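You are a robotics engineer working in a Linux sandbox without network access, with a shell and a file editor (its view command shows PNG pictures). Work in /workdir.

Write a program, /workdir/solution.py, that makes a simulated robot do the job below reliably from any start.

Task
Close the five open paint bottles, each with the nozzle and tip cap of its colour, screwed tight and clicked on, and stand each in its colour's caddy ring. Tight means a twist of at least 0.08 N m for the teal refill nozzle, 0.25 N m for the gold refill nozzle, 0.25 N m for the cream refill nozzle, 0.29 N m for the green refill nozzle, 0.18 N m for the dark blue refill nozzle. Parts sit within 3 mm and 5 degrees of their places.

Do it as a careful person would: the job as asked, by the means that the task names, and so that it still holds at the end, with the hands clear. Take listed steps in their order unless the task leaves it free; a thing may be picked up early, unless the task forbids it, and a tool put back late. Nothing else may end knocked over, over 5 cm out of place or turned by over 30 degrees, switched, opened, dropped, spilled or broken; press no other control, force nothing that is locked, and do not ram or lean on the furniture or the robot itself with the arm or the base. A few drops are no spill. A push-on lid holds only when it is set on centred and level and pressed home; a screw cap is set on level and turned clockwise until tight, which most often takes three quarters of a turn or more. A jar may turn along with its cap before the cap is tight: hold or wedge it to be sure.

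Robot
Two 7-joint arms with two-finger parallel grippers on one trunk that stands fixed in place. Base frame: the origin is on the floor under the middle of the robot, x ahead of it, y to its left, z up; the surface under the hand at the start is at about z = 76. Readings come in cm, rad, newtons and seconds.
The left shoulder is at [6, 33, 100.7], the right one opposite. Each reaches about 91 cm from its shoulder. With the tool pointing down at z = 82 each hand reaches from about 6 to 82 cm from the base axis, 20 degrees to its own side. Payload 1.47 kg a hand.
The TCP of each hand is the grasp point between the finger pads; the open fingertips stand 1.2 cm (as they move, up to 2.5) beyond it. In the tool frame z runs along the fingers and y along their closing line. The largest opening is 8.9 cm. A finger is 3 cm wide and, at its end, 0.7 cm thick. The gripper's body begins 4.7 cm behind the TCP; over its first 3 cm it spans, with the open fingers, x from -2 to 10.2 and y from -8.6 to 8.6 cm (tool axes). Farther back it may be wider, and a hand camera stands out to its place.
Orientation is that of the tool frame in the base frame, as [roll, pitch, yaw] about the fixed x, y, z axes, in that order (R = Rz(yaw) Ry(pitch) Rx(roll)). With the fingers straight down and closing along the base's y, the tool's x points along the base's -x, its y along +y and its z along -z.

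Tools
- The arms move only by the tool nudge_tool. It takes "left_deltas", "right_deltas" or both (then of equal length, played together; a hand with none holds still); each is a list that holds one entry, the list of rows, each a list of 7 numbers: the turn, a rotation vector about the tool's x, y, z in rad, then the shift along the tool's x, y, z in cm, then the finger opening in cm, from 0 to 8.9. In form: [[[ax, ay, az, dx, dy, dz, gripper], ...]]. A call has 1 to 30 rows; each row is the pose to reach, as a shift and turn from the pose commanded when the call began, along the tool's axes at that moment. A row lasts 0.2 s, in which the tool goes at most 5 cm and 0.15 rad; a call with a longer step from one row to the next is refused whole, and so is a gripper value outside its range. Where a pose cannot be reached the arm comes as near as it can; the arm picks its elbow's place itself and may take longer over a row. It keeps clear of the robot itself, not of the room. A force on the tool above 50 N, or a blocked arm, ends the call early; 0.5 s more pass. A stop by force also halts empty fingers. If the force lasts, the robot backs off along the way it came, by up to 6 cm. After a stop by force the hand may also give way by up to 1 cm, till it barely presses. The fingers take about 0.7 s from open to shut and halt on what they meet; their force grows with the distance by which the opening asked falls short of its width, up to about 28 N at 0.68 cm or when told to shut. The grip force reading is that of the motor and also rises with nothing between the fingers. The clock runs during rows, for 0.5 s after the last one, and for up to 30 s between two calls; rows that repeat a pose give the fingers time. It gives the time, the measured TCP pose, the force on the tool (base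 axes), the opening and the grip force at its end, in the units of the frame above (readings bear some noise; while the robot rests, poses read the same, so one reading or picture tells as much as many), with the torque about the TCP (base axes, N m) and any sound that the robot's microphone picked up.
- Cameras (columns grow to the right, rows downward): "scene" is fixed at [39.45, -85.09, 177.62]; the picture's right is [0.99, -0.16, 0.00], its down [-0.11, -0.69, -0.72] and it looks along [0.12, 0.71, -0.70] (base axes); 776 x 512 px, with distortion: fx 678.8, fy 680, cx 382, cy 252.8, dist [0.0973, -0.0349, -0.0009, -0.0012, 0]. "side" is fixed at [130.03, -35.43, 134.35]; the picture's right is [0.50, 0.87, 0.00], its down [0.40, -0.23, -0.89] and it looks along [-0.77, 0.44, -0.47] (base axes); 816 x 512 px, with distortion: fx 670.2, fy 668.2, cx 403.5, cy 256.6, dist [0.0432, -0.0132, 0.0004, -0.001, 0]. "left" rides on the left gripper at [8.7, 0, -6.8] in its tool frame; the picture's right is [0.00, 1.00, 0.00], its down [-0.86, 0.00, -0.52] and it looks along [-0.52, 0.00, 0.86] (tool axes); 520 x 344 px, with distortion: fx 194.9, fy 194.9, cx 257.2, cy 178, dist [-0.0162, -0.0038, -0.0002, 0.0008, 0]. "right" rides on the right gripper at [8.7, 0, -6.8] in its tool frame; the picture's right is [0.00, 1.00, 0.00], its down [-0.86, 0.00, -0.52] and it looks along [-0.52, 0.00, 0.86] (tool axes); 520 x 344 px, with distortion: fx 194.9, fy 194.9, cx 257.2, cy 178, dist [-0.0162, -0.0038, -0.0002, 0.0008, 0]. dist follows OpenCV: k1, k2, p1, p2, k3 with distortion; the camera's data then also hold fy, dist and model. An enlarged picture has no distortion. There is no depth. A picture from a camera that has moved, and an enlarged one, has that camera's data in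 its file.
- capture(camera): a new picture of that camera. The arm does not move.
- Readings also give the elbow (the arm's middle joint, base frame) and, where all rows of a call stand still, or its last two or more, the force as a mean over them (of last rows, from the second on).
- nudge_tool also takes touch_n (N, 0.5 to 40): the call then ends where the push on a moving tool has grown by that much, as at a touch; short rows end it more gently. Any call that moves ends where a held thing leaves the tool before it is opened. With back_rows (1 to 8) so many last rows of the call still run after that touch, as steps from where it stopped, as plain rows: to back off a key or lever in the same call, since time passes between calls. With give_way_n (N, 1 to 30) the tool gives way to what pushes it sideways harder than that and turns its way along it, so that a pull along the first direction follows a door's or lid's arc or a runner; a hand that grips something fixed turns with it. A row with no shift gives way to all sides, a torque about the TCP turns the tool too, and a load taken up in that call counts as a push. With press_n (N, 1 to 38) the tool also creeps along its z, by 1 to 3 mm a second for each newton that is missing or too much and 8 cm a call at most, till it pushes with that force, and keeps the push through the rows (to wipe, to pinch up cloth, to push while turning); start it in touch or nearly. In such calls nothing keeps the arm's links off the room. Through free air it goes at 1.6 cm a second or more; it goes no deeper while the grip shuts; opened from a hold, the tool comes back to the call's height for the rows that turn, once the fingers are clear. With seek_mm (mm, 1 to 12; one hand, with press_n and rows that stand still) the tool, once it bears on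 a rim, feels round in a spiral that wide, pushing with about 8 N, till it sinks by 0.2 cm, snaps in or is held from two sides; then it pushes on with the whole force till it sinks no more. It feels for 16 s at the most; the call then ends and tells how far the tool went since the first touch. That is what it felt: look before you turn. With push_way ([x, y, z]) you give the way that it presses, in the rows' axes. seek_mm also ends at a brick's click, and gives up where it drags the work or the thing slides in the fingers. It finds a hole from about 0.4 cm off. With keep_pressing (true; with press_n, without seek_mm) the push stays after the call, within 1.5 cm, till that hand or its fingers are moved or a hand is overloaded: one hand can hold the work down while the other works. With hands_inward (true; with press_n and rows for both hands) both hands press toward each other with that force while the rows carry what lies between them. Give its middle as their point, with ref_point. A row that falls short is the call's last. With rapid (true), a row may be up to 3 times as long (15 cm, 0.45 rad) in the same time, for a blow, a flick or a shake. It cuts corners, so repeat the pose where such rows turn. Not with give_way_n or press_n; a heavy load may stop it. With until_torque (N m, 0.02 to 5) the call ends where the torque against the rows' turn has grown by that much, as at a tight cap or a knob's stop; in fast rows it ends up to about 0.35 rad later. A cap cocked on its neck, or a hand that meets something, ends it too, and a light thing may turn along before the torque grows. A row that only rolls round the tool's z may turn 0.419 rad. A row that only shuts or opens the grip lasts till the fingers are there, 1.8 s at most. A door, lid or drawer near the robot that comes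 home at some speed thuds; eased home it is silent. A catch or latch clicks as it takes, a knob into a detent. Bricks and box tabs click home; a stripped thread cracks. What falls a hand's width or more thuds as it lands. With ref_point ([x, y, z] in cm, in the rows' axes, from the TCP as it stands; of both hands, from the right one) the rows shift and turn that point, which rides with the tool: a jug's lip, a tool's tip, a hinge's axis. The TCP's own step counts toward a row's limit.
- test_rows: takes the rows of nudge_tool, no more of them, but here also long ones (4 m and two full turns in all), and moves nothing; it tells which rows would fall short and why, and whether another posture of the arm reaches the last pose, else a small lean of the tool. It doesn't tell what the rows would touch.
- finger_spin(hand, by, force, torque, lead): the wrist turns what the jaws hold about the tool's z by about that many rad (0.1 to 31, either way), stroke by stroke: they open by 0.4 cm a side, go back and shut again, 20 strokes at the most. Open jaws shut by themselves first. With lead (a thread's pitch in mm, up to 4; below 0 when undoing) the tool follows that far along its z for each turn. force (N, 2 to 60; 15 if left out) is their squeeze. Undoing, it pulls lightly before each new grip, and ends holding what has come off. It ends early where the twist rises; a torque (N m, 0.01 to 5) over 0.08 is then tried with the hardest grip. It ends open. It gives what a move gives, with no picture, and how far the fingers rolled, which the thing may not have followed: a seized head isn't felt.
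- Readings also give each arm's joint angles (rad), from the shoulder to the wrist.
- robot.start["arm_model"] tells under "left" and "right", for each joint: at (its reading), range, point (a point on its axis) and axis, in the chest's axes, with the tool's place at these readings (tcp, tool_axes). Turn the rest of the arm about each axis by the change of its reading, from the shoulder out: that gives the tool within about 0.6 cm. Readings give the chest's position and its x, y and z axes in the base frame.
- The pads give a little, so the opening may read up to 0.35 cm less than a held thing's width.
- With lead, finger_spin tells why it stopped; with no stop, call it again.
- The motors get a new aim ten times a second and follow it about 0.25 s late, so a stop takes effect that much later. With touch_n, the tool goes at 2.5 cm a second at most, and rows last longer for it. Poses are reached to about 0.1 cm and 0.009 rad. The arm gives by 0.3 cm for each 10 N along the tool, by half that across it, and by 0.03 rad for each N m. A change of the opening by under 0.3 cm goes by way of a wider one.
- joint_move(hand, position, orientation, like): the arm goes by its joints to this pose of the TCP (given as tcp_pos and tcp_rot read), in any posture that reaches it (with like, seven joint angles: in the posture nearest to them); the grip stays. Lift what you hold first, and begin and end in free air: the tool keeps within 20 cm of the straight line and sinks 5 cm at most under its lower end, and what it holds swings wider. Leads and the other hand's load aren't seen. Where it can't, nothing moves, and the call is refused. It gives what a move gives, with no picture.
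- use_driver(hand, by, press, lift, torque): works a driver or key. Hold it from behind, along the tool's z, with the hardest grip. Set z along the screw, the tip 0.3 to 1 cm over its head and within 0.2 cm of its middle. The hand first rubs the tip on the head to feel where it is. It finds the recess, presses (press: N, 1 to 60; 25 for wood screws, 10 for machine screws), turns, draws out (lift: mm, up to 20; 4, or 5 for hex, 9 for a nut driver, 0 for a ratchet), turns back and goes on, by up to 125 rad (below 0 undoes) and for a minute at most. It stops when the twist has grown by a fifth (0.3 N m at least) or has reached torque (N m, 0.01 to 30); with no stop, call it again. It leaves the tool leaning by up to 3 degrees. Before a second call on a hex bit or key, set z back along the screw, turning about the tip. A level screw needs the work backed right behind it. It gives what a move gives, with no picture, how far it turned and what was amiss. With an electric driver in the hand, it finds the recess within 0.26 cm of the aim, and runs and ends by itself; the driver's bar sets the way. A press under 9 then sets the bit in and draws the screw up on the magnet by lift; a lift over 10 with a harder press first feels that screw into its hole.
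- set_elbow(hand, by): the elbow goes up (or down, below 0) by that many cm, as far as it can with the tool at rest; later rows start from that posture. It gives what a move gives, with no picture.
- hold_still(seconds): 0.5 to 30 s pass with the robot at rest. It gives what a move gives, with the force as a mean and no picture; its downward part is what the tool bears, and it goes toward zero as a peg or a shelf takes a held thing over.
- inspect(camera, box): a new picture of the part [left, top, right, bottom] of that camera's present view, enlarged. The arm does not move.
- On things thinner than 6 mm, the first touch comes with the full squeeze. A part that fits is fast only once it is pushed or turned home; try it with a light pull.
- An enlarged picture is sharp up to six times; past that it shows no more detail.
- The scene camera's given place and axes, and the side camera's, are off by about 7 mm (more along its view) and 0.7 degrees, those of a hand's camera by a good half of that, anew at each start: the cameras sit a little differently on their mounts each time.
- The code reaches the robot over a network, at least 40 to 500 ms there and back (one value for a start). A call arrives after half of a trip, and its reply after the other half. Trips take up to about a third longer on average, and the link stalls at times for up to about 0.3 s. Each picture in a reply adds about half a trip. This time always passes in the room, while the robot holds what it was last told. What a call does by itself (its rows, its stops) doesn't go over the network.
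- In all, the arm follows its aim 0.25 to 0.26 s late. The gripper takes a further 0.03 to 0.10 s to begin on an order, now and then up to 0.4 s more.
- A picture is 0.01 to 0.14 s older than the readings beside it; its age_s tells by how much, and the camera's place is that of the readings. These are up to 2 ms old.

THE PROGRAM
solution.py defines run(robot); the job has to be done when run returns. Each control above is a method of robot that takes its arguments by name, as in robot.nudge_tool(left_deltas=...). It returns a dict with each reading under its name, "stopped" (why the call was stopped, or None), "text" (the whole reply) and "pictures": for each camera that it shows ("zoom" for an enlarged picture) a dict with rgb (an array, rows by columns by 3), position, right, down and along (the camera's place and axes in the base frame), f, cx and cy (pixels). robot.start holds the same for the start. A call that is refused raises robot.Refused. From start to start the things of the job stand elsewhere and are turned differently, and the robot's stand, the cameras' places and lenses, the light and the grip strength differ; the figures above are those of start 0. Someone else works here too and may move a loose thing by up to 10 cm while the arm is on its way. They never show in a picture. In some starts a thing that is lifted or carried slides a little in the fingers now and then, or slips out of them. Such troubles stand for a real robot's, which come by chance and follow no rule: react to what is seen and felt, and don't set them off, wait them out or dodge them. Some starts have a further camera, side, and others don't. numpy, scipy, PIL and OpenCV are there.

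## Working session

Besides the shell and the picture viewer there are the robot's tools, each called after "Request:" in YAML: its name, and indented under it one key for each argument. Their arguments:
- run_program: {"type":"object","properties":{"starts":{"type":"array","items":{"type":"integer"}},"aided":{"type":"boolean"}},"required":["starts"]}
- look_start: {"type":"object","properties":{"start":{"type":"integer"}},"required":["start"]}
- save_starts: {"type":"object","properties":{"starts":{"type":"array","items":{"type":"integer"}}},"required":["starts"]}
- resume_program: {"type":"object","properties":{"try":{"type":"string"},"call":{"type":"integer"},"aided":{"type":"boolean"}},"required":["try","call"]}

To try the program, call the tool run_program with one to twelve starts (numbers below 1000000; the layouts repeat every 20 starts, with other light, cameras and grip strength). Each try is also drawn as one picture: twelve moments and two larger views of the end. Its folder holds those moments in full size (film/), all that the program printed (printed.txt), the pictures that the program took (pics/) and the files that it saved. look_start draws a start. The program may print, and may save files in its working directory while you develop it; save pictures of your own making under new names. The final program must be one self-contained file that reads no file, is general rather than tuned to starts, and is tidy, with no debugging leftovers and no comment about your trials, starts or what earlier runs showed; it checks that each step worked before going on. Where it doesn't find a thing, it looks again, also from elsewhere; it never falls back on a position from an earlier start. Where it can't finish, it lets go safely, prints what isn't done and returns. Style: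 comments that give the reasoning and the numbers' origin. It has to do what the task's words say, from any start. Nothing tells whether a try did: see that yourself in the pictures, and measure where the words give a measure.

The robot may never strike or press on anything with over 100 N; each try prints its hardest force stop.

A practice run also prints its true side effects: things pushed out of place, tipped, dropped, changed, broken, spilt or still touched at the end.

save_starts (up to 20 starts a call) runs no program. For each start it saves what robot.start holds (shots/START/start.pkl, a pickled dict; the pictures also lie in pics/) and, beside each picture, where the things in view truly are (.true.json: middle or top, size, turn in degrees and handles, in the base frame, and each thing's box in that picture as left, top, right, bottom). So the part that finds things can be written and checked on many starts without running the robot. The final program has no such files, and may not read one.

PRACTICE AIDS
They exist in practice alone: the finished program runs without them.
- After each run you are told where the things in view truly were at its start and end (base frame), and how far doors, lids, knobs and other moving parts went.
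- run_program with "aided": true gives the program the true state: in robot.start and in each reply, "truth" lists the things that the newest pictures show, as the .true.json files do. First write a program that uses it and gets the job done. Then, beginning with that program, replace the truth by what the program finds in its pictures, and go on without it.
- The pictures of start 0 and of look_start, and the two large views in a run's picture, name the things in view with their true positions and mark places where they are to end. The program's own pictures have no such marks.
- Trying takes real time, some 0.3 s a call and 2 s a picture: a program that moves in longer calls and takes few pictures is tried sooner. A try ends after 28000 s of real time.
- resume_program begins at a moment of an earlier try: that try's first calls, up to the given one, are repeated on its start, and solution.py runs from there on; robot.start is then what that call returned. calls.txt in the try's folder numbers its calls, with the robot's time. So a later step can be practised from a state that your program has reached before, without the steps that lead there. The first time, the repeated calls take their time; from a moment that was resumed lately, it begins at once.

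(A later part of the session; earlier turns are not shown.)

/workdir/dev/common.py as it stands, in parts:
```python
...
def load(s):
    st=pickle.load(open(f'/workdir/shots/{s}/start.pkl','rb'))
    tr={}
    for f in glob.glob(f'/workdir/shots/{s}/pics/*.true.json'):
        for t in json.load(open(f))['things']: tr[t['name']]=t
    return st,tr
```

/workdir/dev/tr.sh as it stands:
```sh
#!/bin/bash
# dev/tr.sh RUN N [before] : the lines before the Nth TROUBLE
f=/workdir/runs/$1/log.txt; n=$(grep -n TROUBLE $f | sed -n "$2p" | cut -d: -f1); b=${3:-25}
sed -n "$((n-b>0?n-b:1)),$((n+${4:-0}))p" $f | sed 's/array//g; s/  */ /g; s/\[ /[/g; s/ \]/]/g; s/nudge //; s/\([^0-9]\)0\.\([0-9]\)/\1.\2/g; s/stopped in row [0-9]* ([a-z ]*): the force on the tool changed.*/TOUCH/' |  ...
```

```bash
cd /workdir; cat src/50_body.py src/55_eyes.py
```

```text
# ---------------------------------------------------------------- moving


class Trouble(Exception):
    """A step did not go as it should."""


class NoWay(Trouble):
    """A grasp or a path was not found or not reached; nothing has been disturbed."""


class Reversed(Trouble):
    """A cap lies the other way round than was thought; nothing else has changed."""


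class Body:
    """The robot's controls, with its latest readings and what each hand carries."""

    def __init__(self, robot):
        self.robot, self.state, self.clicks = robot, robot.start, 0
        self.arms = {hand: Arm(robot.start, hand) for hand in HANDS}
        self.opening, self.load = dict.fromkeys(HANDS, WIDE_OPEN), dict.fromkeys(HANDS)
        self.corrections = dict.fromkeys(HANDS, (np.zeros(3), np.eye(3)))
        # Rows count from the commanded pose. The joints move in steps of 0.1 degrees, which scatters
        # the tool by 0.5 mm round that pose, so it is reckoned along and not just read.
        self.commanded = {hand: self.pose(hand) for hand in HANDS}

    def call(self, name, **arguments):
        """Use one of the robot's tools; keep its readings, and count the clicks that it hears."""
        try:
            reply = getattr(self.robot, name)(**arguments)
        except self.robot.Refused as refusal:
            raise NoWay(f'{name} was refused ({refusal})') from None
        self.clicks += any(line.startswith('heard') and ('snap' in line or 'click' in line)
                           for line in reply.get('text', '').split('\n'))
        if 'left_tcp_pos' in reply:
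            self.state = reply
        return reply

    def read(self, hand, name):
        return np.array(self.state[f'{hand}_{name}'], float)

    def pose(self, hand):
        shift, turn = self.corrections[hand]
        axes = Rotation.from_euler('xyz', self.read(hand, 'tcp_rot')).as_matrix()
        return self.read(hand, 'tcp_pos') + shift, turn @ axes

    def correct(self, hand, p, R):
        """Take note of where the tool truly is. Its readings err by up to 2 mm, but smoothly."""
        now, axes = self.pose(hand)
        for poses in (self.corrections, self.commanded):
            poses[hand] = poses[hand][0] + p - now, rotation(rotvec(R @ axes.T @ poses[hand][1]))

    def posture(self, hand):
        return self.read(hand, 'joint angles')

    def gap(self, hand):
        return float(self.read(hand, 'finger_gap'))

    def balls(self, hand):
        """Spheres that cover the gripper, and spheres that cover the arm, as they stand."""
        return carried(gripper_balls(self.gap(hand)), *self.pose(hand)), arm_balls(self.arms[hand], self.posture(hand))

    def pads(self, hand):
        return pad_boxes(*self.pose(hand), self.gap(hand))

    def held(self, hand):
        """What the hand carries, in the base frame."""
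        (p, R), load = self.pose(hand), self.load[hand]
        return load.copy(p + R @ load.foot, R @ load.axis)

    def rows(self, hand, rows, **options):
        """Run rows of turn and shift. Returns whether a guard asked for in the options stopped them."""
        rows, (p, R), gap = np.asarray(rows, float), self.commanded[hand], self.gap(hand)
        deltas = [[[*row, self.opening[hand]] for row in rows.tolist()]]
        reply = self.call('nudge_tool', **{hand + '_deltas': deltas}, **options)
        p, R, (now, axes) = p + R @ rows[-1, 3:], R @ rotation(rows[-1, :3]), self.pose(hand)
        short = 'out of reach' in reply['text']
        # After a stop or a press, the robot takes the pose it has got to as the commanded one.
        gain = 1 if reply['stopped'] or short or 'press_n' in options else .25
        self.commanded[hand] = p + gain * (now - p), rotation(gain * rotvec(axes @ R.T)) @ R
        self.check_grip(hand, gap)
        if short:
            raise NoWay(f'the {hand} arm fell short')
        if reply['stopped'] and not options:
            raise Trouble(f'the {hand} arm was stopped ({reply["stopped"]})')
        return bool(reply['stopped'])

    def slide(self, hand, p, R=None, long=False, step=2.8, **options):
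        """Move straight to a pose, easing in and out; `step` is the mean length of a row. A load goes
        gently, at some 6 cm a second, so that it would not be thrown far if it fell."""
        (p0, R0), step = self.commanded[hand], min(step, 1.2) if self.load[hand] else step
        R, axis = R0 if R is None else R, self.load[hand].axis if self.load[hand] else UP
        _, turning = between(p0, R0, p, R, np.linspace(0, 1, 9), axis, long)
        # Easing peaks at 1.5 times the mean speed, which must stay within 5 cm and 0.15 rad a row.
        count = max(norm(p - p0) / step, norm(rotvec(inverse(turning[:-1]) @ turning[1:])).sum() / .09) + 1
        pieces = int(count / 30) + 1
        s = np.linspace(0, 1, int(count / pieces) + 2)[1:]
        for piece in range(pieces):
            P, turning = between(p0, R0, p, R, (piece + s * s * (3 - 2 * s)) / pieces, axis, long)
            now, axes = self.commanded[hand]
            if self.rows(hand, np.c_[rotvec(axes.T @ turning), (P - now) @ axes], **options):
                return True
        return False

    def shift(self, hand, by, **options):
        return self.slide(hand, self.commanded[hand][0] + by, **options)

    def roll(self, hand, angle, step, **options):
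        """Turn the tool about its own axis; clockwise seen from behind."""
        angles = np.linspace(0, angle, int(abs(angle) / step) + 2)[1:]
        return self.rows(hand, np.outer(angles, [0, 0, 1, 0, 0, 0]), **options)

    def fingers(self, hand, opening):
        self.opening[hand] = opening
        self.rows(hand, np.zeros((1, 6)))

    def swing(self, hand, p, R, q, retries=2):
        """Go to a pose by the joints, ending in the posture nearest to q. Where the tool would stray far
        from the straight line the robot picks a path of its own or refuses, so such a move is made in halves.
        So is one that would take a load over 10 cm at a go, and so at some speed."""
        path = np.linspace(self.posture(hand), q, 13)
        P, axes = self.arms[hand].forward(path)[:2]
        direct = norm(P - np.linspace(P[0], P[-1], 13)).max() < 15 and P[:, 2].min() > min(P[0, 2], P[-1, 2]) - 3.5
        if direct and not (self.load[hand] and norm(np.diff(P, axis=0)).sum() > 10):
            try:
                return self.joint_move(hand, p, R, q)
            except NoWay:
                retries -= 1
                if retries < 0:
                    raise
        self.swing(hand, P[6], axes[6], path[6], retries)
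        self.swing(hand, p, R, q, retries)

    def joint_move(self, hand, p, R, q):
        """One move by the joints, checked for where it ends."""
        gap = self.gap(hand)
        reply = self.call('joint_move', hand=hand, position=p.tolist(), like=q.tolist(), orientation=euler(R).tolist())
        self.corrections[hand], self.commanded[hand] = (np.zeros(3), np.eye(3)), (p, R)
        if reply['stopped'] or norm(self.pose(hand)[0] - p) > .5:
            self.commanded[hand] = self.pose(hand)
            self.check_grip(hand, gap)
            raise Trouble(f'the {hand} arm did not arrive ({reply["stopped"]})')
        self.check_grip(hand, gap)

    def check_grip(self, hand, gap):
        """The fingers close in when what they held has gone, or has slid to a thinner part."""
        if self.load[hand] and self.gap(hand) < gap - .4:
            raise Trouble(f'the {self.load[hand]} slipped in the fingers')
# ---------------------------------------------------------------- looking

# Where a hand stops to survey the table: x, y toward its own side, z (cm); yaw, lean and roll (degrees);
# whether it also takes a stereo triple. All lie well above the tallest things, and between them the two
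# hands see each spot of the table from several sides.
STATIONS = [(27, 34, 111, 0, 15, 0, False), (34, 9, 111, -5, 40, 0, True), (50, 8, 111, 0, -4, -15, False),
            (62, 9, 111, 0, 12, 35, False), (62, 36, 111, 0, 10, -25, True), (50, 38, 112, -80, 35, 0, False),
            (50, 14, 111, 75, 35, 0, False), (42, 12, 111, 65, 55, 0, True)]


def doubt_of(thing, wide):
    """How far a thing may have shifted and turned from where it should be; `wide` allows for mishaps."""
    if thing.hand:
        # It can slide and turn in the plane of the pads, but hardly out of it. A cap's sides are in
        # their shadow, so there the pads' own place is trusted more than the picture.
        doubt = [.12, .015, .12, .005, .04, .005] if thing.kind == 'cap' else [.25, .15, .25, .01, .07, .01]
        return np.multiply(doubt, [3, 1, 3, 1, 3, 1] if wide else 1)
    if thing.kind == 'nozzle' and thing.foot[2] > TABLE + 10:
        # On a bottle it may sit too high, or cocked.
        doubt = [.3, .3, .3, .07, .07, .07]
    elif thing.tilt < 1:
        # One camera alone needs the height given.
        doubt = [.3, .3, .08, .001, .001, .001]
    else:
        doubt = [.3, .3, .1, .02, .02, .1] if thing.tilt > 80 else [.3, .3, .1, .03, .03, .03]
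    return np.multiply(doubt, [3, 3, 1, 3, 3, 3] if wide else 1)


class Eyes:
    """The two hand cameras. The fixed ones are too far off and too loosely placed for this job."""

    def __init__(self, body, world):
        self.body, self.world, self.stances = body, world, {}
        # The description gives the mounts' errors as some 4 mm and 0.4 degrees, more along the view.
        self.mounts = {hand: PoseError([.4, .4, .6], .007) for hand in HANDS}
        self.lenses = {hand: body.state['pictures'][hand] for hand in HANDS}

    def look(self, hand, box=(0, 0, 1, 1)):
        """A view of a part of the camera's picture, given in fractions of its size."""
        size = np.tile(self.lenses[hand]['rgb'].shape[1::-1], 2)
        box = np.round(np.clip(box, 0, 1) * size).astype(int).tolist()
        picture = self.body.call('inspect', camera=hand, box=box)['pictures']['zoom']
        R = np.array([picture[k] for k in ('right', 'down', 'along')]).T @ CAMERA_AXES.T
        self.body.correct(hand, picture['position'] - R @ CAMERA_AT, R)
        # The reported pose errs by up to 1 mm, alike for all pictures taken in one stance.
        stance = self.stances.setdefault(tuple(picture['position']), PoseError([.06] * 3, .0012))
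        return View(picture, hand, self.body.gap(hand), self.mounts[hand], stance,
                    tools={h: self.body.pose(h) for h in HANDS},
                    body=np.concatenate([balls for h in HANDS for balls in self.body.balls(h)]),
                    pads=[pad for h in HANDS for pad in self.body.pads(h)], walls=self.world.walls + self.world.floors)

    def zoom(self, hand, balls):
        """A view that just takes in the spheres, but with no more than about 45 pixels to the cm."""
        (p, R), lens = self.body.pose(hand), self.lenses[hand]
        X = ((balls[:, :3] - p) @ R - CAMERA_AT) @ CAMERA_AXES
        depth, size = np.maximum(X[:, 2:], 3), np.array(lens['rgb'].shape[1::-1])
        uv, margin = [lens['cx'], lens['cy']] + lens['f'] * X[:, :2] / depth, lens['f'] * (balls[:, 3:] + 1.3) / depth
        low, high = np.clip([(uv - margin).min(0) / size, (uv + margin).max(0) / size], 0, 1)
        half = np.clip(max(*(high - low), lens['f'] / depth.mean() / 45), 1 / 6, 1) / 2
        middle = np.clip((low + high) / 2, half, 1 - half)
        return self.look(hand, np.r_[middle - half, middle + half])

    def tour(self, hand, shift):
        """Views from all stations, moved by `shift`, and the stereo triples among them."""
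        arm, views, triples = self.body.arms[hand], [], []
        for x, y, z, yaw, lean, roll, triple in STATIONS:
            p = np.array([x, arm.side * y, z]) + shift
            R = tool_axes(*np.radians([arm.side * yaw, lean, arm.side * roll]))
            q, strain = arm.postures(p, R)
            try:
                self.body.swing(hand, p, R, q[strain.argmin()])
            except NoWay:
                continue
            # The lower part of the picture shows only the fingers.
            views += [self.look(hand, (left, 0, left + .54, .54)) for left in (.04, .42)]
            if triple:
                triples.append([self.look(hand)])
                for step in 3.5 * heading(np.radians(arm.side * yaw) + np.array([0, arm.side * np.pi / 2])):
                    self.body.slide(hand, p + step, R)
                    triples[-1].append(self.look(hand))
        return views, triples

    def calibrate(self, views, reach, stances=False):
        """Fit the standing things, and with them how the cameras sit on their mounts."""
        standing = [thing for thing in self.world.loose() if thing.tilt < 1]
        errors = [*self.mounts.values()] + [view.stance for view in views if stances]
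        fit(standing, views, reach, [2, 2, .1, .001, .001, .001], errors=errors)

    def centre(self, hand, views):
        """Correct a camera's sideways error so that, in wide views, the open fingers mirror each other.
        What is held between them then needs no measuring in that direction."""
        shifts, unlike = np.arange(-.3, .305, .01), 0
        for view in views:
            (p, R), gap = view.tools[hand], view.gap
            y, z = combinations(gap / 2 + np.arange(-.5, 1.5, .05), fingertip(gap) - np.arange(.3, 3, .2))
            X = (p + np.stack(np.broadcast_arrays(1.6, shifts[:, None] + side * y, z), -1) @ R.T for side in (1, -1))
            one, other = (ramp(view.grey[2] - tones(view.sample(view.pixels(part)))[..., 2], .3, .9) for part in X)
            unlike = unlike + np.abs(one - other).mean(1)
        if views and 0 < unlike.argmin() < len(shifts) - 1:
            self.mounts[hand].value[0] -= shifts[unlike.argmin()]

    def locate(self, views, triples, least):
        """Bring the world up to date: confirm what is known, and search for the rest. A thing counts
        as found if the belief in it is over `least`."""
        world = self.world

        def search(kind, thorough, enough):
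            for thing in [thing for thing in world.things.values() if thing in world.lost and thing.kind == kind]:
                belief, pose = world.search(thing, top, thorough)
                if belief > enough:
                    world.put(thing, pose)

        def confirm(large, small):
            """Keep the known things that are believed in at least so much, by their size."""
            for thing in world.loose():
                belief, pose = world.refine(thing, thing, views)
                if belief < (large if thing.kind in ('ring', 'bottle') else small):
                    world.lost.add(thing)
                else:
                    world.put(thing, world.anchored(thing if thing.kind == 'ring' else pose))

        def screen():
            for view in views:
                view.walls = world.walls + world.floors
            return TopView(views)

        # Small things have look-alikes: doubtful ones must hold their own against all other places.
        confirm(LIKELY, SURE)
        rings = [world.things['ring', colour] for colour in COLOURS]
        if world.lost.intersection(rings):
            for ring, pose in zip(rings, TopView(views).rings()):
                world.put(ring, pose)
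        self.calibrate(views, 1.2)
        world.set_base()
        world.set_floors(TopView(views))
        if not world.mat:
            raise Trouble('the mat was not found')
        top = screen()
        search('bottle', False, SURE)
        self.calibrate(views, .8)
        points = np.concatenate([stereo(triple) for triple in triples])
        world.board = find_board(points, views) or world.board
        if world.board:
            world.set_samples(points)
        # Sure finds first: they rule out their places for the doubtful ones.
        top = screen()
        search('nozzle', False, SURE)
        search('cap', False, SURE)
        self.calibrate(views, .4, True)
        for kind in ('bottle', 'nozzle', 'cap'):
            search(kind, True, least)
        confirm(least, least)
        world.set_base()
        world.set_clutter(points)
        for hand in HANDS:
            self.centre(hand, [view for triple in triples for view in triple if view.hand == hand])

    def check(self, thing, *hands):
        """Measure one thing in a close view from each of these hands."""
        placed = self.body.held(thing.hand) if thing.hand else thing
        self.measure([thing], [self.zoom(hand, placed.balls()) for hand in hands])

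    def measure(self, things, views):
        """Fit things to close views, in the frame of the first view's arm; whichever is in sight but not
        borne out is lost. A held thing is felt to be there, however poorly it shows."""
        world, others, fits = self.world, self.world.balls(things), []
        for view in views:
            view.stance.doubt = np.repeat((.03, .001) if view.hand == views[0].hand else (.2, .002), 3)
        # A wide search may lock on to the wrong edges, so it must rate twice as well as a narrow one.
        for wide in (False, True):
            poses = [world.anchored(thing) for thing in things]
            for view in views:
                view.stance.value = np.zeros(6)
            fit(poses, views, 1. if wide else .35, [doubt_of(thing, wide) for thing in things], others,
                [view.stance for view in views])
            ratings = [rate(pose, views, others, [other for other in poses if other is not pose]) for pose in poses]
            fits.append(((2 - wide) * np.prod([score + .03 for score, _ in ratings]), wide, poses, ratings))
        _, wide, poses, ratings = max(fits, key=lambda result: result[0])
        for thing, pose, (score, share) in zip(things, poses, ratings):
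            # Only its groove tells which way round a cap lies.
            top, foot = np.max([groove(pose, view) for view in views], 0) if thing.kind == 'cap' else (0, 0)
            if not thing.hand and share > .3 and score < .45 * SEEN[thing.kind] and max(top, foot) < .06:
                world.lost.add(thing)
                world.ghosts.append((thing, thing.middle))
                raise Trouble(f'the {thing} is not where it should be')
            turned = foot > max(.06, 2.5 * top)
            thing.foot, thing.axis = (pose.at(pose.height), -pose.axis) if turned else (pose.foot, pose.axis)
            if thing.hand and (wide or turned):
                thing.gripped = thing.copy()
            if turned:
                raise Reversed(f'the {thing} is the other way round')
```

```bash
cd /workdir; echo "--- 605 #2"; W=170 dev/tr.sh 020_start605 2 45 2; echo "--- 516 #2"; W=170 dev/tr.sh 020_start516 2 40 2
```

```text
--- 605 #2
 M51 cream nozzle moved [-.09 -.03 -.04] turn 4.1 rate .43/.8 .08/.6 err [-.3 .14 -.2] tilt 4.2/7 age 0
 M51 cream bottle moved [-.05 .02 -.01] turn .0 rate .48/.9 .71/.7 err [.02 .09 .06] tilt .0/0 age 0
 #588 t1029 r 5r [.01 -.07 0. .07 -.04 1.67 0.] -> [51.05 8.36 92.03] F [-.2, -.3, .6] T -.04 g 2.44 q7 1.234 
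 M52 cream nozzle moved [.1 .03 .05] turn 4.7 rate .37/.8 .11/.6 .41/.8 .06/.6 err [-.16 .09 -.32] tilt 4.7/3 age 0
 M52 cream bottle moved [0. 0. .02] turn .0 rate .39/.6 .67/.6 .49/.9 .72/.7 err [.03 .09 .08] tilt .0/0 age 0
 #591 t1031 r 2r [-.01 .08 -0. -.18 -.05 -.1 0.] -> [50.92 8.42 92.12] F [.3, .8, -.5] T -.01 g 2.44 q7 1.283 
 M53 cream nozzle moved [0. -0. -.01] turn .1 rate .41/.8 .05/.6 .37/.8 .08/.6 err [-.17 .03 -.21] tilt .4/7 age 0
 M53 cream bottle moved [-.01 -0. -.01] turn .0 rate .40/.6 .30/.6 .39/.6 .31/.6 err [.02 .09 .08] tilt .0/0 age 0
 #594 t1033 r 2r [-0. 0. -0. -.01 -.01 .02 0.] -> [50.85 8.45 92.14] F [.2, .4, .0] T -.02 g 2.44 q7 1.29 
 #595 t1036 r 15r [0. 0. 0. -.18 -.03 1.69 0.] {'touch_n': 3} -> [50.9 8.4 91.49] F [-.1, .1, .5] T -.04 g 2.44 q7 1.292 TOUCH
 # off commanded [.03 -.08 1.05]
 #596 t1038 r 7r [0. 0. 0. .24 .03 -2.24 0.] -> [50.86 8.42 93.74] F [.6, .0, .3] T .05 g 2.44 q7 1.274 
 > line_up right (1886)
 M54 cream nozzle moved [-.09 -.03 -.08] turn 5.0 rate .43/.8 .07/.6 err [-.22 .15 -.15] tilt 5.1/8 age 0
 M54 cream bottle moved [.02 -.02 -.02] turn .0 rate .45/.9 .71/.7 err [.04 .06 .06] tilt .0/0 age 0
 #599 t1040 r 5r [.02 -.09 0. -.38 .01 1.66 0.] -> [50.65 8.57 92.08] F [-.6, -1.2, -.1] T .03 g 2.44 q7 1.234 
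 M55 cream nozzle moved [.08 .03 .1] turn 4.6 rate .37/.8 .09/.6 .37/.8 .06/.6 err [-.19 .07 -.26] tilt 4.5/3 age 0
 M55 cream bottle moved [.03 -0. .03] turn .0 rate .51/.8 .63/.6 .45/.9 .71/.7 err [.07 .06 .09] tilt .0/0 age 0
 #602 t1042 r 2r [-.01 .08 -0. -.06 0. -.1 0.] -> [50.59 8.47 92.15] F [.1, .4, -.1] T .0 g 2.44 q7 1.279 
 #603 t1044 r 15r [0. 0. 0. -.17 -0. 1.69 0.] {'touch_n': 3} -> [50.55 8.49 91.52] F [-1.0, -.2, .6] T -.01 g 2.44 q7 1.283 TOUCH
 # off commanded [-.06 .03 1.06]
 #604 t1046 r 7r [0. 0. 0. .22 0. -2.23 0.] -> [50.57 8.48 93.86] F [-.4, -.9, -.3] T -.02 g 2.44 q7 1.265 
 > line_up right (1903)
 M56 cream nozzle moved [-.12 -.03 -.07] turn 4.8 rate .44/.8 .08/.6 err [-.2 .14 -.16] tilt 4.6/7 age 0
 M56 cream bottle moved [-.03 .01 -.03] turn .0 rate .51/1.0 .70/.7 err [.04 .06 .06] tilt .0/0 age 0
 #607 t1048 r 5r [0. -.08 0. .1 -.14 1.73 0.] -> [50.98 8.64 92.14] F [-.3, .7, .4] T .0 g 2.44 q7 1.223 
 M57 cream nozzle moved [.12 .03 .02] turn 4.0 rate .38/.8 .07/.6 .39/.8 .05/.6 err [-.15 .14 -.25] tilt 3.9/3 age 0
 M57 cream bottle moved [-.01 .01 .03] turn .0 rate .34/.7 .65/.6 .48/1.0 .71/.7 err [.03 .08 .09] tilt .0/0 age 0
 #610 t1050 r 2r [-.01 .07 -0. -.16 -.04 -.02 0.] -> [50.8 8.8 92.06] F [-.2, -.4, .3] T .01 g 2.44 q7 1.271 
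 M58 cream nozzle moved [.01 -0. .02] turn 1.2 rate .41/.8 .15/.6 .37/.8 .06/.6 err [-.09 .12 -.27] tilt 1.0/7 age 0
 M58 cream bottle moved [.1 -.03 -.03] turn .0 rate .48/.7 .63/.6 .49/.7 .65/.6 err [.13 .05 .06] tilt .0/0 age 0
 #613 t1052 r 2r [0. .02 0. .09 .08 -.01 0.] -> [50.89 8.59 92.11] F [.2, .1, -.2] T -.02 g 2.44 q7 1.278 
 #614 t1054 r 15r [0. 0. 0. -.18 -.01 1.69 0.] {'touch_n': 3} -> [50.9 8.59 91.48] F [1.0, .4, .2] T .01 g 2.44 q7 1.281 TOUCH
 # off commanded [.06 -0. 1.07]
 #615 t1056 r 7r [0. 0. 0. .23 .01 -2.22 0.] -> [50.78 8.64 93.74] F [.2, .0, -.3] T .0 g 2.44 q7 1.265 
 > line_up right (1926)
 M59 cream nozzle moved [.02 -.02 -.19] turn 4.9 rate .47/.8 .11/.6 err [-.1 .09 -.01] tilt 4.7/8 age 0
 M59 cream bottle moved [-.13 .04 -.02] turn .0 rate .45/.9 .69/.7 err [0. .09 .04] tilt .0/0 age 0
 #618 t1059 r 5r [.01 -.08 0. -.27 .35 1.8 0.] -> [50.61 8.23 92.] F [-.1, .3, .2] T .01 g 2.44 q7 1.222 
 M60 cream nozzle moved [-.05 0. .16] turn 3.3 rate .37/.8 .12/.6 .43/.8 .08/.6 err [-.13 .07 -.2] tilt 3.2/3 age 0
 M60 cream bottle moved [.07 -.02 .05] turn .0 rate .48/.7 .63/.6 .44/.9 .68/.7 err [.07 .07 .08] tilt .0/0 age 0
 #621 t1060 r 2r [-0. .06 -0. .1 -.03 -.2 0.] -> [50.76 8.26 92.19] F [.4, -1.0, -.2] T -.02 g 2.44 q7 1.255 
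 #622 t1063 r 15r [0. 0. 0. -.14 -0. 1.69 0.] {'touch_n': 3} -> [50.77 8.33 91.49] F [-.4, -1.0, .5] T .05 g 2.44 q7 1.258 TOUCH
 # off commanded [-.01 .06 1.05]
 #623 t1065 r 7r [0. 0. 0. .18 0. -2.23 0.] -> [50.76 8.23 93.76] F [.8, -.2, .0] T .0 g 2.44 q7 1.241 
 TROUBLE the cream nozzle will not go on
> recover (1940)
 > rescue left (1940)
--- 516 #2
 #438 t922 l 3r [0. 0. 0. -0. 0. -1.5 0.] {'touch_n': 8} -> [46.37 9.36 87.7] F [.5, -.3, -.5] T -.03 g 4.35 q7 -.271 
 M40 gold bottle moved [.07 .01 -.03] turn .6 rate .28/.6 err [-.09 -.25 .09] tilt .6/0 age 0
 grasp left cost .7 lean -30 dip 30 h 8.4
 > carry left gold bottle 5.15 6.880000000000001 (1581)
 #440 t925 l 8r [.16 .01 .29 -6.77 -4.51 -.41 0.] -> [48.67 16.22 91.39] F [-.1, .0, -.4] T .0 g 4.35 q7 -.682 
 #441 t928 l 9r [0. 0. 0. -.01 -9.44 -.02 0.] -> [58.11 16.27 91.35] F [.6, .0, .6] T -.04 g 4.35 q7 -.75 
 > watch right (1592)
 #442 t934 r 22r [-.18 .47 -1.82 2.13 -30.38 10.79 3.66] -> [34.88 -15.55 101.08] F [.2, .6, .6] T .0 g 3.64 q7 -1.044 
 #443 t939 r 22r [-.4 -.3 -1.82 26.88 4.5 17.32 3.66] -> [46. 12.74 90.48] F [.1, 1.2, .4] T .01 g 3.64 q7 -1.175 
 > insert left (1615)
 > line_up left (1615)
 M41 gold bottle moved [-.05 0. 0.] turn .8 rate .33/.6 .55/.4 err [-.05 -.14 .06] tilt .8/1 age 0
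 M41 gold ring moved [-.03 -.13 .04] turn .0 rate .32/.8 .35/1.0 
 #446 t942 l 5r [0. -.01 -0. .92 .1 1.25 0.] -> [58.02 16.08 89.81] F [-1.0, .3, -.7] T .01 g 4.35 q7 -.728 
 M42 gold bottle moved [-0. -.01 -0.] turn .0 rate .33/.6 .56/.6 .33/.6 .52/.4 err [-.05 -.22 .12] tilt .2/0 age 0
 M42 gold ring moved [-.02 -.02 .01] turn .0 rate .25/.8 .40/.9 .29/.8 .35/1.0 
 #449 t945 l 2r [0. 0. -0. .01 -.01 -.02 0.] -> [58.02 16.06 89.82] F [-.6, .3, .1] T .0 g 4.35 q7 -.728 
 #450 t948 l 11r [0. 0. 0. 1.28 -.01 2.21 0.] {'touch_n': 7} -> [58. 16.02 87.33] F [.1, .4, -.7] T -.01 g 4.35 q7 -.7 
 #451 t952 l 22r [0. 0. 0. 1.3 -.01 2.25 0.] {'touch_n': 7} -> [58.08 15.97 86.4] F [-1.5, .1, -.4] T .02 g 4.35 q7 -.691 TOUCH
 # off commanded [.05 -.06 1.68]
 > let_go left 6.880000000000001 (1642)
 #452 t953 l 1r [0. 0. 0. 0. 0. 0. 6.88] -> [58.09 15.97 86.4] F [.3, .0, .4] T .01 g 6.85 q7 -.691 
 > back_out left (1644)
 #453 t957 l 9r [0. 0. 0. -0. 0. -6. 6.88] {'touch_n': 8} -> [58.05 13. 91.51] F [.0, -.4, -.8] T .03 g 6.85 q7 -.723 
 M43 gold bottle moved [0. .04 .05] turn .0 rate .52/.9 .50/.8 err [-.03 -.13 .08] tilt .0/0 age 0
 > park left (1651)
 #456 t960 l 4r [0. 0. -0. -4.21 .09 -7.2 6.88] -> [57.94 12.99 99.93] F [.5, -.6, -.7] T -.02 g 6.85 q7 -.824 
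 #457 t966 l 23r [-.49 .37 -1.82 -32.92 33.95 5.39 6.88] -> [23.95 44.22 111.78] F [.2, .7, .4] T .03 g 6.85 q7 -.258 
 > park right (1659)
 #458 t968 r 5r [-0. -0. 0. 5.36 -5.57 -6.36 3.66] -> [39.37 5.17 90.28] F [-.6, -.3, .1] T -.01 g 3.64 q7 -1.012 
 #459 t973 r 22r [.41 .3 1.82 .48 -21.75 -17.59 3.66] -> [31.61 -19.35 101.14] F [.5, 1.0, .5] T .04 g 3.64 q7 -.972 
 #460 t978 r 22r [.18 -.47 1.82 -23.11 -1.57 -15.71 3.66] -> [23.74 -43.99 111.96] F [.1, -.3, -1.1] T -.02 g 3.64 q7 -.08 
> do cream (1672)
 > shift cream bottle (1672)
 > take cream bottle (1677)
 > clasp cream bottle (1677)
 #461 t984 l 1r [0. 0. 0. 0. 0. 0. 5.48] -> [23.96 44.2 111.77] F [.2, .3, .6] T .05 g 5.45 q7 -.255 
 #462 t988 joint l -> [48.28 35.52 105.93] F [-.3, -.4, -.4] T .01 g 5.45 q7 1.614 
 #463 t991 l 10r [0. 0. 0. -15.38 5.15 18.58 5.48] -> [58.28 36.19 83.43] F [-.3, -.2, -1.0] T .02 g 5.45 q7 2.587 
 M44 cream bottle moved [0. 0. 0.] turn .0 rate .06/.7 err [2.59 2.73 -4.46] tilt 89.6/17 age 0
 TROUBLE the cream bottle is not where it should be
> recover (1690)
 > rescue right (1690)
```

```bash
cd /workdir; grep -n "cream bottle\|TROUBLE\|survey" runs/020_start516/log.txt | cut -c1-190 | head -50; python - <<'E'
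import json
t=json.load(open('/workdir/shots/16/pics/000_scene.true.json')) if __import__('os').path.exists('/workdir/shots/16/pics/000_scene.true.json') else None
print(type(t))
L=t if isinstance(t,list) else t.get('things',t)
for x in L:
    if 'bottle' in x['name']: print(x)
E
```

```text
2:> survey (0)
42:    cream bottle [64.85 40.61 78.05] b 0.88 err [ 2.65  3.26 -4.47] tilt 89.3/17 age 0
68:    TROUBLE the green nozzle is not where it should be
80:> survey (432)
121:    cream bottle [64.49 40.49 78.09] b 0.75 err [ 2.59  2.73 -4.46] tilt 89.6/17 age 0
564: > shift cream bottle (1672)
565:  > take cream bottle (1677)
566:   > clasp cream bottle (1677)
570:    M44 cream bottle moved [0. 0. 0.] turn 0.0 rate 0.06/0.7 err [ 2.59  2.73 -4.46] tilt 89.6/17 age 0
571:    TROUBLE the cream bottle is not where it should be
583:> survey (1698)
624:    cream bottle [65.13 41.15 76.9 ] b 2.12 err [-0.08 -0.04  0.13] tilt 16.1/17 age 0
1005:   TROUBLE there is no way to carry the green bottle on
1032:> survey (2838)
1073:    cream bottle [65.14 41.18 76.8 ] b 2.15 err [-0.08 -0.03  0.03] tilt 16.0/17 age 0
1132: > shift cream bottle (3167)
1133:  > take cream bottle (3169)
1134:   > clasp cream bottle (3169)
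1139:    M88 cream bottle moved [-0.06 -0.11 -0.01] turn 0.4 rate 0.61/1.0 err [-0.14 -0.13  0.02] tilt 16.4/17 age 0
1148:   M89 cream bottle moved [-0.    0.03 -0.14] turn 0.6 rate 0.44/0.5 err [-0.12 -0.12  0.17] tilt 17.0/17 age 0
1150:  > carry left cream bottle 2.5 6.880000000000001 (3206)
1153:  > set_down left cream bottle 6.880000000000001 (3225)
1154:   M90 cream bottle moved [-0.07 -0.06  0.05] turn 1.2 rate 0.35/0.5 err [-0.04 -0.15  0.09] tilt 1.3/0 age 0
1162:   M91 cream bottle moved [-0.04  0.09  0.11] turn 0.0 rate 0.38/0.7 err [-0.06 -0.17  0.09] tilt 0.0/0 age 0
1190:    M94 cream bottle moved [ 0.18  0.07 -0.11] turn 0.0 rate 0.40/0.9 0.68/0.7 err [ 0.11 -0.1  -0.03] tilt 0.0/0 age 0
1193:    M95 cream bottle moved [-0.    0.03  0.01] turn 0.0 rate 0.35/0.7 0.59/0.7 0.40/0.9 0.68/0.7 err [ 0.11 -0.06 -0.01] tilt 0.0/0 age 0
1210: > screw cream bottle cream nozzle (3332)
1211:  > clasp cream bottle (3333)
1214:   M97 cream bottle moved [ 0.05 -0.05  0.02] turn 0.0 rate 0.40/0.9 err [ 0.16 -0.31  0.  ] tilt 0.0/0 age 0
1283:    M102 cream bottle moved [-0.18 -0.08  0.04] turn 0.0 rate 0.57/0.8 0.72/0.7 err [-0.02 -0.07  0.01] tilt 0.0/0 age 0
1286:    M103 cream bottle moved [ 0.   -0.02  0.01] turn 0.0 rate 0.38/0.6 0.78/0.7 0.56/0.8 0.73/0.7 err [-0.01 -0.08  0.02] tilt 0.0/0 age 0
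1302: > make_room cream bottle (3566)
1303: > fit_on cream bottle (3566)
1304:  > take cream bottle (3569)
1305:   > clasp cream bottle (3569)
1308:    M104 cream bottle moved [ 0.11  0.05 -0.04] turn 0.0 rate 0.57/1.0 err [-0.11 -0.13 -0.02] tilt 0.0/0 age 0
1316:   M105 cream bottle moved [-0.01  0.01 -0.01] turn 0.1 rate 0.43/0.8 err [-0.07 -0.22 -0.05] tilt 0.5/0 age 0
1318:  > carry left cream bottle 5.15 4.26 (3588)
1327:    M106 cream bottle moved [ 0.06  0.01 -0.04] turn 0.1 rate 0.36/0.6 0.55/0.6 err [-0.01 -0.13  0.03] tilt 0.4/0 age 0
1330:    M107 cream bottle moved [-0.01 -0.   -0.01] turn 0.0 rate 0.41/0.7 0.51/0.6 0.36/0.6 0.54/0.6 err [-0.01 -0.2   0.03] tilt 0.2/0 age 0
1340:  M108 cream bottle moved [ 0.01 -0.02  0.  ] turn 0.0 rate 0.59/0.9 0.53/0.9 err [-0.05 -0.2  -0.01] tilt 0.0/0 age 0
1354: M111 cream bottle moved [-0.01  0.05  0.05] turn 0.0 rate 0.49/1.0 err [-0.05 -0.15  0.04] tilt 0.0/0 age 0
<class 'dict'>
{'name': 'bottle caddy', 'centre': [58.0, 10.0, 79.0], 'size': [31.0, 7.6, 4.4], 'yaw': -90.0, 'tilt': 0, 'foot_top_z': [76.8, 81.2], 'box': [365, 227, 483, 310]}
{'name': 'teal refill bottle', 'centre': [32.1, 21.5, 82.9], 'size': [4.4, 4.4, 12.2], 'yaw': 4.0, 'tilt': 0, 'foot_top_z': [76.8, 89.0], 'box': [240, 203, 268, 277]}
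{'name': 'gold refill bottle', 'centre': [60.9, 32.5, 82.9], 'size': [4.4, 4.4, 12.2], 'yaw': 133.0, 'tilt': 0, 'foot_top_z': [76.8, 89.0], 'box': [372, 177, 393, 238]}
{'name': 'cream refill bottle', 'centre': [66.9, 41.2, 82.6], 'size': [4.4, 4.4, 12.2], 'yaw': -116.0, 'tilt': 17, 'foot_top_z': [75.9, 89.3], 'box': [387, 168, 405, 225]}
{'name': 'green refill bottle', 'centre': [39.4, 22.6, 82.9], 'size': [4.4, 4.4, 12.2], 'yaw': -65.0, 'tilt': 0, 'foot_top_z': [76.8, 89.0], 'box': [280, 199, 307, 269]}
{'name': 'dark blue refill bottle', 'centre': [32.2, 37.2, 82.9], 'size': [4.4, 4.4, 12.2], 'yaw': -14.0, 'tilt': 0, 'foot_top_z': [76.8, 89.0], 'box': [223, 184, 246, 250]}
```

```bash
cd /workdir; cat src/45_world.py; cat dev/dbg.py
```

```text
# ---------------------------------------------------------------- what is where

# How far a guessed pose may be off: shift and turn along x, y and z.
STANDING = [1, 1, .05, .001, .001, .001]
LYING = [1.5, 1.5, .05, .02, .02, .4]
LEANING = [.6, .6, .4, .2, .2, .2]
# Least rating at which a thing counts as seen: above the 0.2 that stray edges give, and highest for
# a cap, whose short outline many things fit.
SEEN = {'bottle': .22, 'nozzle': .25, 'cap': .45, 'ring': .25}
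# Levels of belief, in units of that rating.
SURE, LIKELY = 1.3, .5


class World:
    """The things of the job, the surfaces they stand on, and all else that the arms must not touch."""
    # Where the map of clutter begins.
    CORNER = np.array([0, -100, TABLE])

    def __init__(self):
        self.things = {(kind, colour): Thing(kind, colour, [0, 0, 0]) for kind in SEEN for colour in COLOURS}
        # Ghosts are places where a thing was sought in vain.
        self.lost, self.ghosts = set(self.things.values()), []
        self.mat = self.strip = self.base = self.board = self.samples = self.pegs = self.clutter = None

    @property
    def floors(self):
        return [box for box in (self.mat, self.strip, self.base) if box]

    @property
    def walls(self):
        return [box for box in (self.board, self.samples) if box]

    def loose(self, without=()):
        """The things whose place is known and that no hand carries."""
        return [thing for thing in self.things.values()
                if not thing.hand and thing not in self.lost and thing not in without]

    def put(self, thing, pose):
        thing.foot, thing.axis, thing.hand = pose.foot, pose.axis, None
        self.lost.discard(thing)

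    def join(self, bottle, part, height):
        """From now on the part is one with the bottle."""
        bottle.parts[part.kind] = height
        del self.things[part.kind, part.colour]

    def seat(self, thing):
        """What a thing is to go on or in, and its pose there; None while that is not ready for it."""
        onto = self.things['ring' if thing.kind == 'bottle' else 'bottle', thing.colour]
        ready = onto in self.loose() and (thing.kind != 'cap' or 'nozzle' in onto.parts)
        return (onto, thing.copy(onto.at(SEATS[thing.kind][0]), onto.axis)) if ready else None

    def seated(self, thing):
        """Whether a thing is on or in its seat, as near as a single measurement tells."""
        if thing not in self.loose() or not self.seat(thing):
            return False
        goal = self.seat(thing)[1]
        off = thing.foot - goal.foot
        if thing.kind == 'nozzle':
            # It may be anywhere along the thread.
            off[2] -= np.clip(off[2], SCREWED - SEATS['nozzle'][0], 0)
        # A bottle within 9 mm of its ring's middle can only be inside it.
        return norm(off) < (.9 if thing.kind == 'bottle' else .5) and norm(thing.axis - goal.axis) < .15

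    def steady(self, bottle):
        """Whether a bottle stands upright with its whole foot on one level."""
        return bottle.tilt < 2 and not np.ptp(self.support(bottle.foot + 1.8 * heading(TURNS)))

    def balls(self, without=()):
        return np.concatenate([NO_BALLS] + [thing.balls() for thing in self.loose(without)])

    def support(self, X):
        """The height of the surface under points."""
        return np.max([TABLE + 0 * X[..., 0]] + [np.where(box.inset(X) > 0, box.top, TABLE) for box in self.floors], 0)

    def resting(self, thing, middle, yaw=None):
        """Poses at rest under a point: standing, or lying with the top toward `yaw`. Near the edge of
        a floor there is one for each level."""
        shape = thing.shape
        tilt = 0. if yaw is None else shape.lying
        axis = np.sin(tilt) * heading(yaw or 0.) + np.cos(tilt) * UP
        x, y, _ = middle - axis * shape.height / 2
        levels = sorted(set(self.support(middle + 1.2 * heading(np.arange(8) * np.pi / 4))))
        rise = np.max(shape.outline @ [np.sin(tilt), -np.cos(tilt)])
        return [thing.copy([x, y, z + rise], axis) for z in levels]

    def anchored(self, thing):
        """A copy of a thing: as it was gripped, or exactly upright on its floor, if it is held or stands.
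        Measurements start from this, or their errors would add up."""
        if thing.hand:
            return thing.gripped.copy()
        for pose in self.resting(thing, thing.middle):
            if thing.tilt < 2 and (abs(pose.foot[2] - thing.foot[2]) < .35 or thing.kind == 'ring'):
                return pose
        return thing.copy()

    def room(self, balls, without=(), extra=()):
        """Least distance of each group of spheres from the floors, and (up to 4 cm) from everything else."""
        X, r = balls[..., :3].reshape(-1, 3), balls[..., 3].ravel()
        bottom = X[:, 2] - r
        floor, rest = bottom - TABLE, np.full(len(r), 4.)
        for box, gap in [(box, floor) for box in self.floors] + [(box, rest) for box in self.walls]:
            near = np.flatnonzero(bottom < box.top + 4)
            gap[near] = np.minimum(gap[near], box.distance(X[near]) - r[near])
        x, y, z = np.float32(X.T)
        reach = np.float32(r + 4)
        for thing in [*self.loose(without), *extra] + [self.pegs] * bool(self.pegs):
            centre, size = thing.bounds()
            centre = np.float32(centre)
            squared = (x - centre[0]) ** 2 + (y - centre[1]) ** 2 + (z - centre[2]) ** 2
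            near = np.flatnonzero(squared < (reach + size) ** 2)
            if len(near):
                rest[near] = np.minimum(rest[near], thing.distance(X[near]) - r[near])
        if self.clutter is not None:
            cells = np.clip(np.int32(X - self.CORNER + .5), 0, np.array(self.clutter.shape) - 1)
            rest = np.minimum(rest, self.clutter[tuple(cells.T)] - r)
        return floor.reshape(balls.shape[:-1]).min(-1), rest.reshape(balls.shape[:-1]).min(-1)

    def set_floors(self, top):
        """Find the mat, and the strip on it with its five pegs, 4.5 cm apart and 1.3 cm high."""
        self.mat = top.mat()
        self.strip = self.mat and top.strip(lambda X: (self.mat.inset(X) > 0) & (self.base.inset(X) < -1))
        if self.strip:
            feet = self.strip.middle + np.outer(np.arange(-9, 10, 4.5), self.strip.axes[:, 0])
            self.pegs = Balls(np.array([(*foot[:2], self.strip.top + h, .35) for foot in feet for h in (.35, 1.)]))

    def set_base(self):
        """The caddy's base plate, 31 by 7.6 cm, lies under the row of rings."""
        feet = np.array([self.things['ring', colour].foot for colour in COLOURS])
        x, y, _ = feet[-1] - feet[0]
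        self.base = upright_box(feet.mean(0), np.arctan2(y, x), 31, 7.6, TABLE - 1, TABLE + MAT + CADDY_BASE)

    def set_samples(self, points):
        """Five finished bottles lie side by side on the board, 1 cm or more behind its edge. A box of
        their size leaves the hand more room at that edge than the scattered stereo points would."""
        board = self.board
        on = points[(board.inset(points) > 1) & (np.abs(points[:, 2] - board.top - 3.5) < 1.5)]
        if len(on) > 300:
            across = np.median((on - board.middle) @ board.axes[:, 1])
            middle = board.middle + board.axes @ [-5, across, board.half[2] + 2.25]
            self.samples = Box(middle, board.axes, (18, 27, 4.5), .25)

    def set_clutter(self, points):
        """Keep the stereo points that belong to nothing known, as a map of distances in 1 cm cells."""
        known = [thing.distance(points) for thing in self.loose()] + [box.distance(points) for box in self.walls]
        points = points[(np.min(known, 0) > 2.5) & (points[:, 0] > 22)]
        counts = np.histogramdd(points - self.CORNER + .5, [np.arange(n + 1) for n in (120, 200, 60)])[0]
        # Mismatches give lone points; real edges give dozens within a cell's neighbourhood.
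        solid = (counts > 0) & (27 * ndimage.uniform_filter(counts, 3) > 8)
        # Specks that stand alone are mismatches too: the edges of a cup or a box fill many more cells.
        groups = ndimage.label(ndimage.binary_dilation(solid, iterations=2))[0]
        solid &= np.bincount(groups[solid], minlength=groups.max() + 1)[groups] > 20
        # A point is good to about 1 cm.
        self.clutter = np.float32(ndimage.distance_transform_edt(~solid) - 1) if solid.any() else None

    def best_views(self, views, place, count):
        others = self.balls()
        others = others[norm(others[:, :3] - place) > 6]
        views = [view for view in views if view.shows(place[None], others)[0]]
        return sorted(views, key=lambda view: norm(view.origin - place) / view.f)[:count]

    def belief(self, pose, views, thing):
        """A pose's rating in units of the least that counts as seen. It is less if little of it is in
        sight, if the thing was sought there in vain before or was last seen far from there, and
        nothing if it is inside something else."""
        score, share = rate(pose, views, self.balls([thing]))
        sound = pose.kind == 'ring' or self.room(pose.balls())[0] > -.55 and all(
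            other.distance(pose.middle) > 0 or other.kind != 'ring' and pose.middle[2] > TABLE + 11
            for other in self.loose([thing]))
        failures = sum(ghost is thing and norm(place - pose.middle) < 1.5 for ghost, place in self.ghosts)
        far = thing.foot.any() and norm((pose.foot - thing.foot)[:2]) > 30
        return sound * .7 ** (failures + far) * score / SEEN[pose.kind] * share / (share + 1)

    def refine(self, thing, guess, views):
        """The belief in the best pose near a guess, and that pose. One at rest is preferred to a free one."""
        others, free, reach = self.balls([thing]), guess.copy(), .3 + .3 * thing.shape.radius
        views = self.best_views(views, guess.middle, 10)
        for _ in range(2):
            fit([free], views, reach, LEANING, others)
        rated = [(.85 * self.belief(free, views, thing), free)]
        yaw, doubt = (None, STANDING) if free.tilt < 45 else (np.arctan2(free.axis[1], free.axis[0]), LYING)
        for pose in self.resting(thing, free.middle, yaw):
            fit([pose], views, reach, doubt, others)
            rated.append((self.belief(pose, views, thing), pose))
        return max(rated, key=lambda pair: pair[0])

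    def search(self, thing, top, thorough):
        """The belief in the best pose of a lost thing, and that pose: where it was, on its seat, or
        where the top view suggests."""
        def allowed(places):
            # A bottle smears its colour over its surroundings, so these are searched last.
            taken = [other.distance(places) - (2.5 if other.kind == 'bottle' and not thorough else .6)
                     for other in self.loose()]
            return np.min(taken + [6 - box.inset(places) for box in self.walls], 0) > 0

        others, seat = self.balls(), self.seat(thing)
        known = [thing] * bool(thing.foot.any()) + ([seat[1]] if seat else [])
        found = [(0, None)] + [self.refine(thing, pose, top.views) for pose in known]
        yaws = [None, *np.radians(np.arange(0, 360, 30))] if thorough else [None]
        # What the top view shows of a lying nozzle is its collar, 1 cm from its middle.
        offset = 1. * (thing.kind == 'nozzle')
        for place in top.guesses(thing.kind, thing.colour, allowed)[:14 if thorough else 4]:
            if max(belief for belief, _ in found) > SURE:
                break
            views = self.best_views(top.views, place + UP * thing.shape.height / 4, 4)
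            poses = [pose for yaw in yaws
                     for pose in self.resting(thing, place if yaw is None else place + offset * heading(yaw), yaw)]
            for pose in poses:
                fit([pose], views, .45 + .4 * pose.shape.radius, LYING if pose.tilt > 45 else STANDING, others)
            poses.sort(key=lambda pose: -rate(pose, views, others)[0])
            found += [self.refine(thing, pose, top.views) for pose in poses[:1 + 2 * thorough]]
        return max(found, key=lambda pair: pair[0])
# ======== DEV ONLY: logging
import pickle, time, traceback, os
np.set_printoptions(precision=2, suppress=True, linewidth=200)
_LOG = open('log.txt', 'w'); _S = dict(n=0, t=0, truth={}, m=0, t0=time.time(), depth=0, job=None)
_TN = {'bottle': ' refill bottle', 'nozzle': ' refill nozzle', 'cap': ' tip cap'}
def _log(*a): print(' ' * _S['depth'] + ' '.join(map(str, a)), file=_LOG, flush=True)
_call = Body.call
def _dcall(self, name, **k):
    _S['n'] += 1
    if _S['n'] > _MAXCALLS: raise KeyboardInterrupt('too many calls')
    try: r = _call(self, name, **k)
    except Trouble as e:
        _S['n'] -= 1; _log('REFUSED', name, e, k if name == 'joint_move' else '', self.posture(k.get('hand', 'left'))); raise
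    for t in r.get('truth') or []: _S['truth'][t['name']] = dict(t, n=_S['n'])
    if name == 'inspect': return r
    _S['last'] = r
    h = k.get('hand') or ('left' if 'left_deltas' in k else 'right')
    rows = k.get(h + '_deltas'); opts = {a: b for a, b in k.items() if not a.endswith('deltas') and name == 'nudge_tool'}
    extra = [l for l in r['text'].split('\n') if l and not l.startswith(('left', 'right', 'chest', 't:', 'stopped'))]
    _log(f"#{_S['n']} t{r['t']:.0f} {name[:5]} {h[0]}", f'{len(rows[0])}r {np.array(rows[0][-1])}' if rows else '', opts or '', '->', np.array(r[h + '_tcp_pos']), 'F', r[h + '_contact_force'], 'T', r[h + '_torque'][2],
         'g', r[h + '_finger_gap'], 'q7', r[h + '_joint angles'][6], (r['stopped'] or '')[:90], ' | '.join(extra)[:260] if extra and ('reach' in r['text'] or 'heard' in r['text']) else '')
    return r
Body.call = _dcall
_rows = Body.rows
def _drows(self, hand, rows, **o):
    p, R = self.commanded[hand]; rows = np.asarray(rows, float); r = _rows(self, hand, rows, **o)
    e = self.pose(hand)[0] - p - R @ rows[-1, 3:]
    if norm(e) > .22: _log('  #   off commanded', e)
    return r
Body.rows = _drows
def _err(thing, view=None):
    T = _S['truth'].get(thing.colour + _TN.get(thing.kind, '?'))
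    if not T: return ''
    t = _S['job'].body.held(thing.hand) if thing.hand else thing
    return f"err {t.middle - T['centre']} tilt {t.tilt:.1f}/{T['tilt']} age {_S['n'] - T['n']}"
def _draw(view, things, others):
    im = view.rgb.copy(); eye = view.camera()[0]
    for t in things:
        t = view.place(t)[0]; X, a, b = t.contour(eye); ok = view.shows(X + .05 * a, others)
        for x, o, bb in zip(view.pixels(X), ok, b):
            if np.abs(x).max() < 5000: cv2.circle(im, tuple(np.int32(x + .5).tolist()), 1, ((255, 0, 255) if bb else (255, 0, 0)) if o else (0, 0, 255), -1)
    return cv2.resize(im, (520, 344))
def _pack(views):
    out = []
    for v in views:
        w = View.__new__(View); w.__dict__.update(v.__dict__); w.rgb = cv2.imencode('.jpg', v.rgb, [1, 96])[1]; out.append(_plain(w))
    return out
def _plain(o):
    if isinstance(o, (list, tuple)): return [_plain(a) for a in o]
    if isinstance(o, Thing): return dict(_c='Thing', **{k: _plain(v) for k, v in o.__dict__.items() if k != 'shape'})
    if isinstance(o, (View, Box, PoseError, Balls)): return dict(_c=type(o).__name__, **{k: _plain(v) for k, v in o.__dict__.items()})
    return o
_measure = Eyes.measure
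def _dmeasure(self, things, views, *a, **k):
    _S['m'] += 1; before = [t.copy() for t in things]; others = self.world.balls(things)
    rec = dict(n=_S['n'], things=_plain(list(things)), views=_pack(views), a=a, k=k, others=others, truth=dict(_S['truth']))
    try: return _measure(self, things, views, *a, **k)
    finally:
        for t, b in zip(things, before):
            _log(f"M{_S['m']} {t} moved {t.middle - b.middle} turn {np.degrees(norm(t.axis - b.axis)):.1f} rate", ' '.join('%.2f/%.1f' % rate(t, [v], others, [o for o in things if o is not t]) for v in views), _err(t))
        os.makedirs('m', exist_ok=True); rec['after'] = _plain([t.copy() for t in things]); pickle.dump(rec, open(f"m/{_S['m']:03d}.pkl", 'wb'))
        cv2.imwrite(f"m/{_S['m']:03d}.jpg", np.hstack([_draw(v, things, others) for v in views[:2]])[..., ::-1])
Eyes.measure = _dmeasure
def _world(w):
    return dict(things={k: _plain(t) for k, t in w.things.items()}, lost=[k for k, t in w.things.items() if t in w.lost], clutter=None if w.clutter is None else np.float16(w.clutter),
                **{k: _plain(getattr(w, k)) for k in ('mat', 'strip', 'base', 'board', 'pegs', 'samples')})
_locate = Eyes.locate
def _dlocate(self, views, triples, least):
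    t0 = time.process_time()
    pickle.dump(dict(views=_pack(views), triples=[_pack(t) for t in triples], world=_world(self.world), truth=dict(_S['truth'])), open(f"survey{_S['n']}.pkl", 'wb'))
    try: return _locate(self, views, triples, least)
    finally:
        w = self.world; _log('LOCATE cpu %.0f' % (time.process_time() - t0), 'mounts', [m.value * [1, 1, 1, 57, 57, 57] for m in self.mounts.values()])
        pickle.dump(dict(_world(w), mounts=[m.value for m in self.mounts.values()]), open(f"world{_S['n']}.pkl", 'wb'))
        for t in w.things.values():
            _log('  ', t, 'LOST' if t in w.lost else f'{t.foot} b {w.belief(t, w.best_views(views, t.middle, 10), t):.2f} ' + _err(t))
Eyes.locate = _dlocate
def _wrap(cls, name):
    f = getattr(cls, name)
    def g(self, *a, **k):
        _log(f'> {name}', *[x for x in a if isinstance(x, (str, Thing, int, float))], '(%.0f)' % (time.time() - _S['t0'])); _S['depth'] += 1
        try:
            r = f(self, *a, **k)
            if isinstance(r, Grasp): _log('grasp', r.hand, 'cost %.1f lean %.0f dip %.0f h %.1f' % (r.cost, np.degrees(np.arctan2(r.held.axis[0], -r.held.axis[2])), np.degrees(np.arccos(-r.R[2, 2].clip(-1, 1))), -r.held.foot @ r.held.axis))
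            return r
        except Exception as e:
            if not hasattr(e, 'seen'): e.seen = 1; _log('TROUBLE', e if isinstance(e, Trouble) else traceback.format_exc())
            raise
        finally: _S['depth'] -= 1
    setattr(cls, name, g)
for _n in 'review examine insert make_room press_again park survey watch clasp take back_out let_go carry set_down shift line_up fit_on press tighten screw do recover rescue'.split():
    if hasattr(Job, _n): _wrap(Job, _n)
_init = Job.__init__
def _dinit(self, robot):
    _init(self, robot); _S['job'] = self
Job.__init__ = _dinit
if _MAXTROUBLE:
    _recover = Job.recover
    def _drecover(self):
        _S['rec'] = _S.get('rec', 0) + 1
        if _S['rec'] > _MAXTROUBLE: raise KeyboardInterrupt('too much trouble')
        return _recover(self)
    Job.recover = _drecover
_run = run
def run(robot):
    try: _run(robot)
    except KeyboardInterrupt as e: print('ABORT', e)
    except Exception: _log(traceback.format_exc()); print(traceback.format_exc()[-600:])
    print('calls', _S['n'], 'real %.0f' % (time.time() - _S['t0']), 'cpu %.0f' % time.process_time())
```

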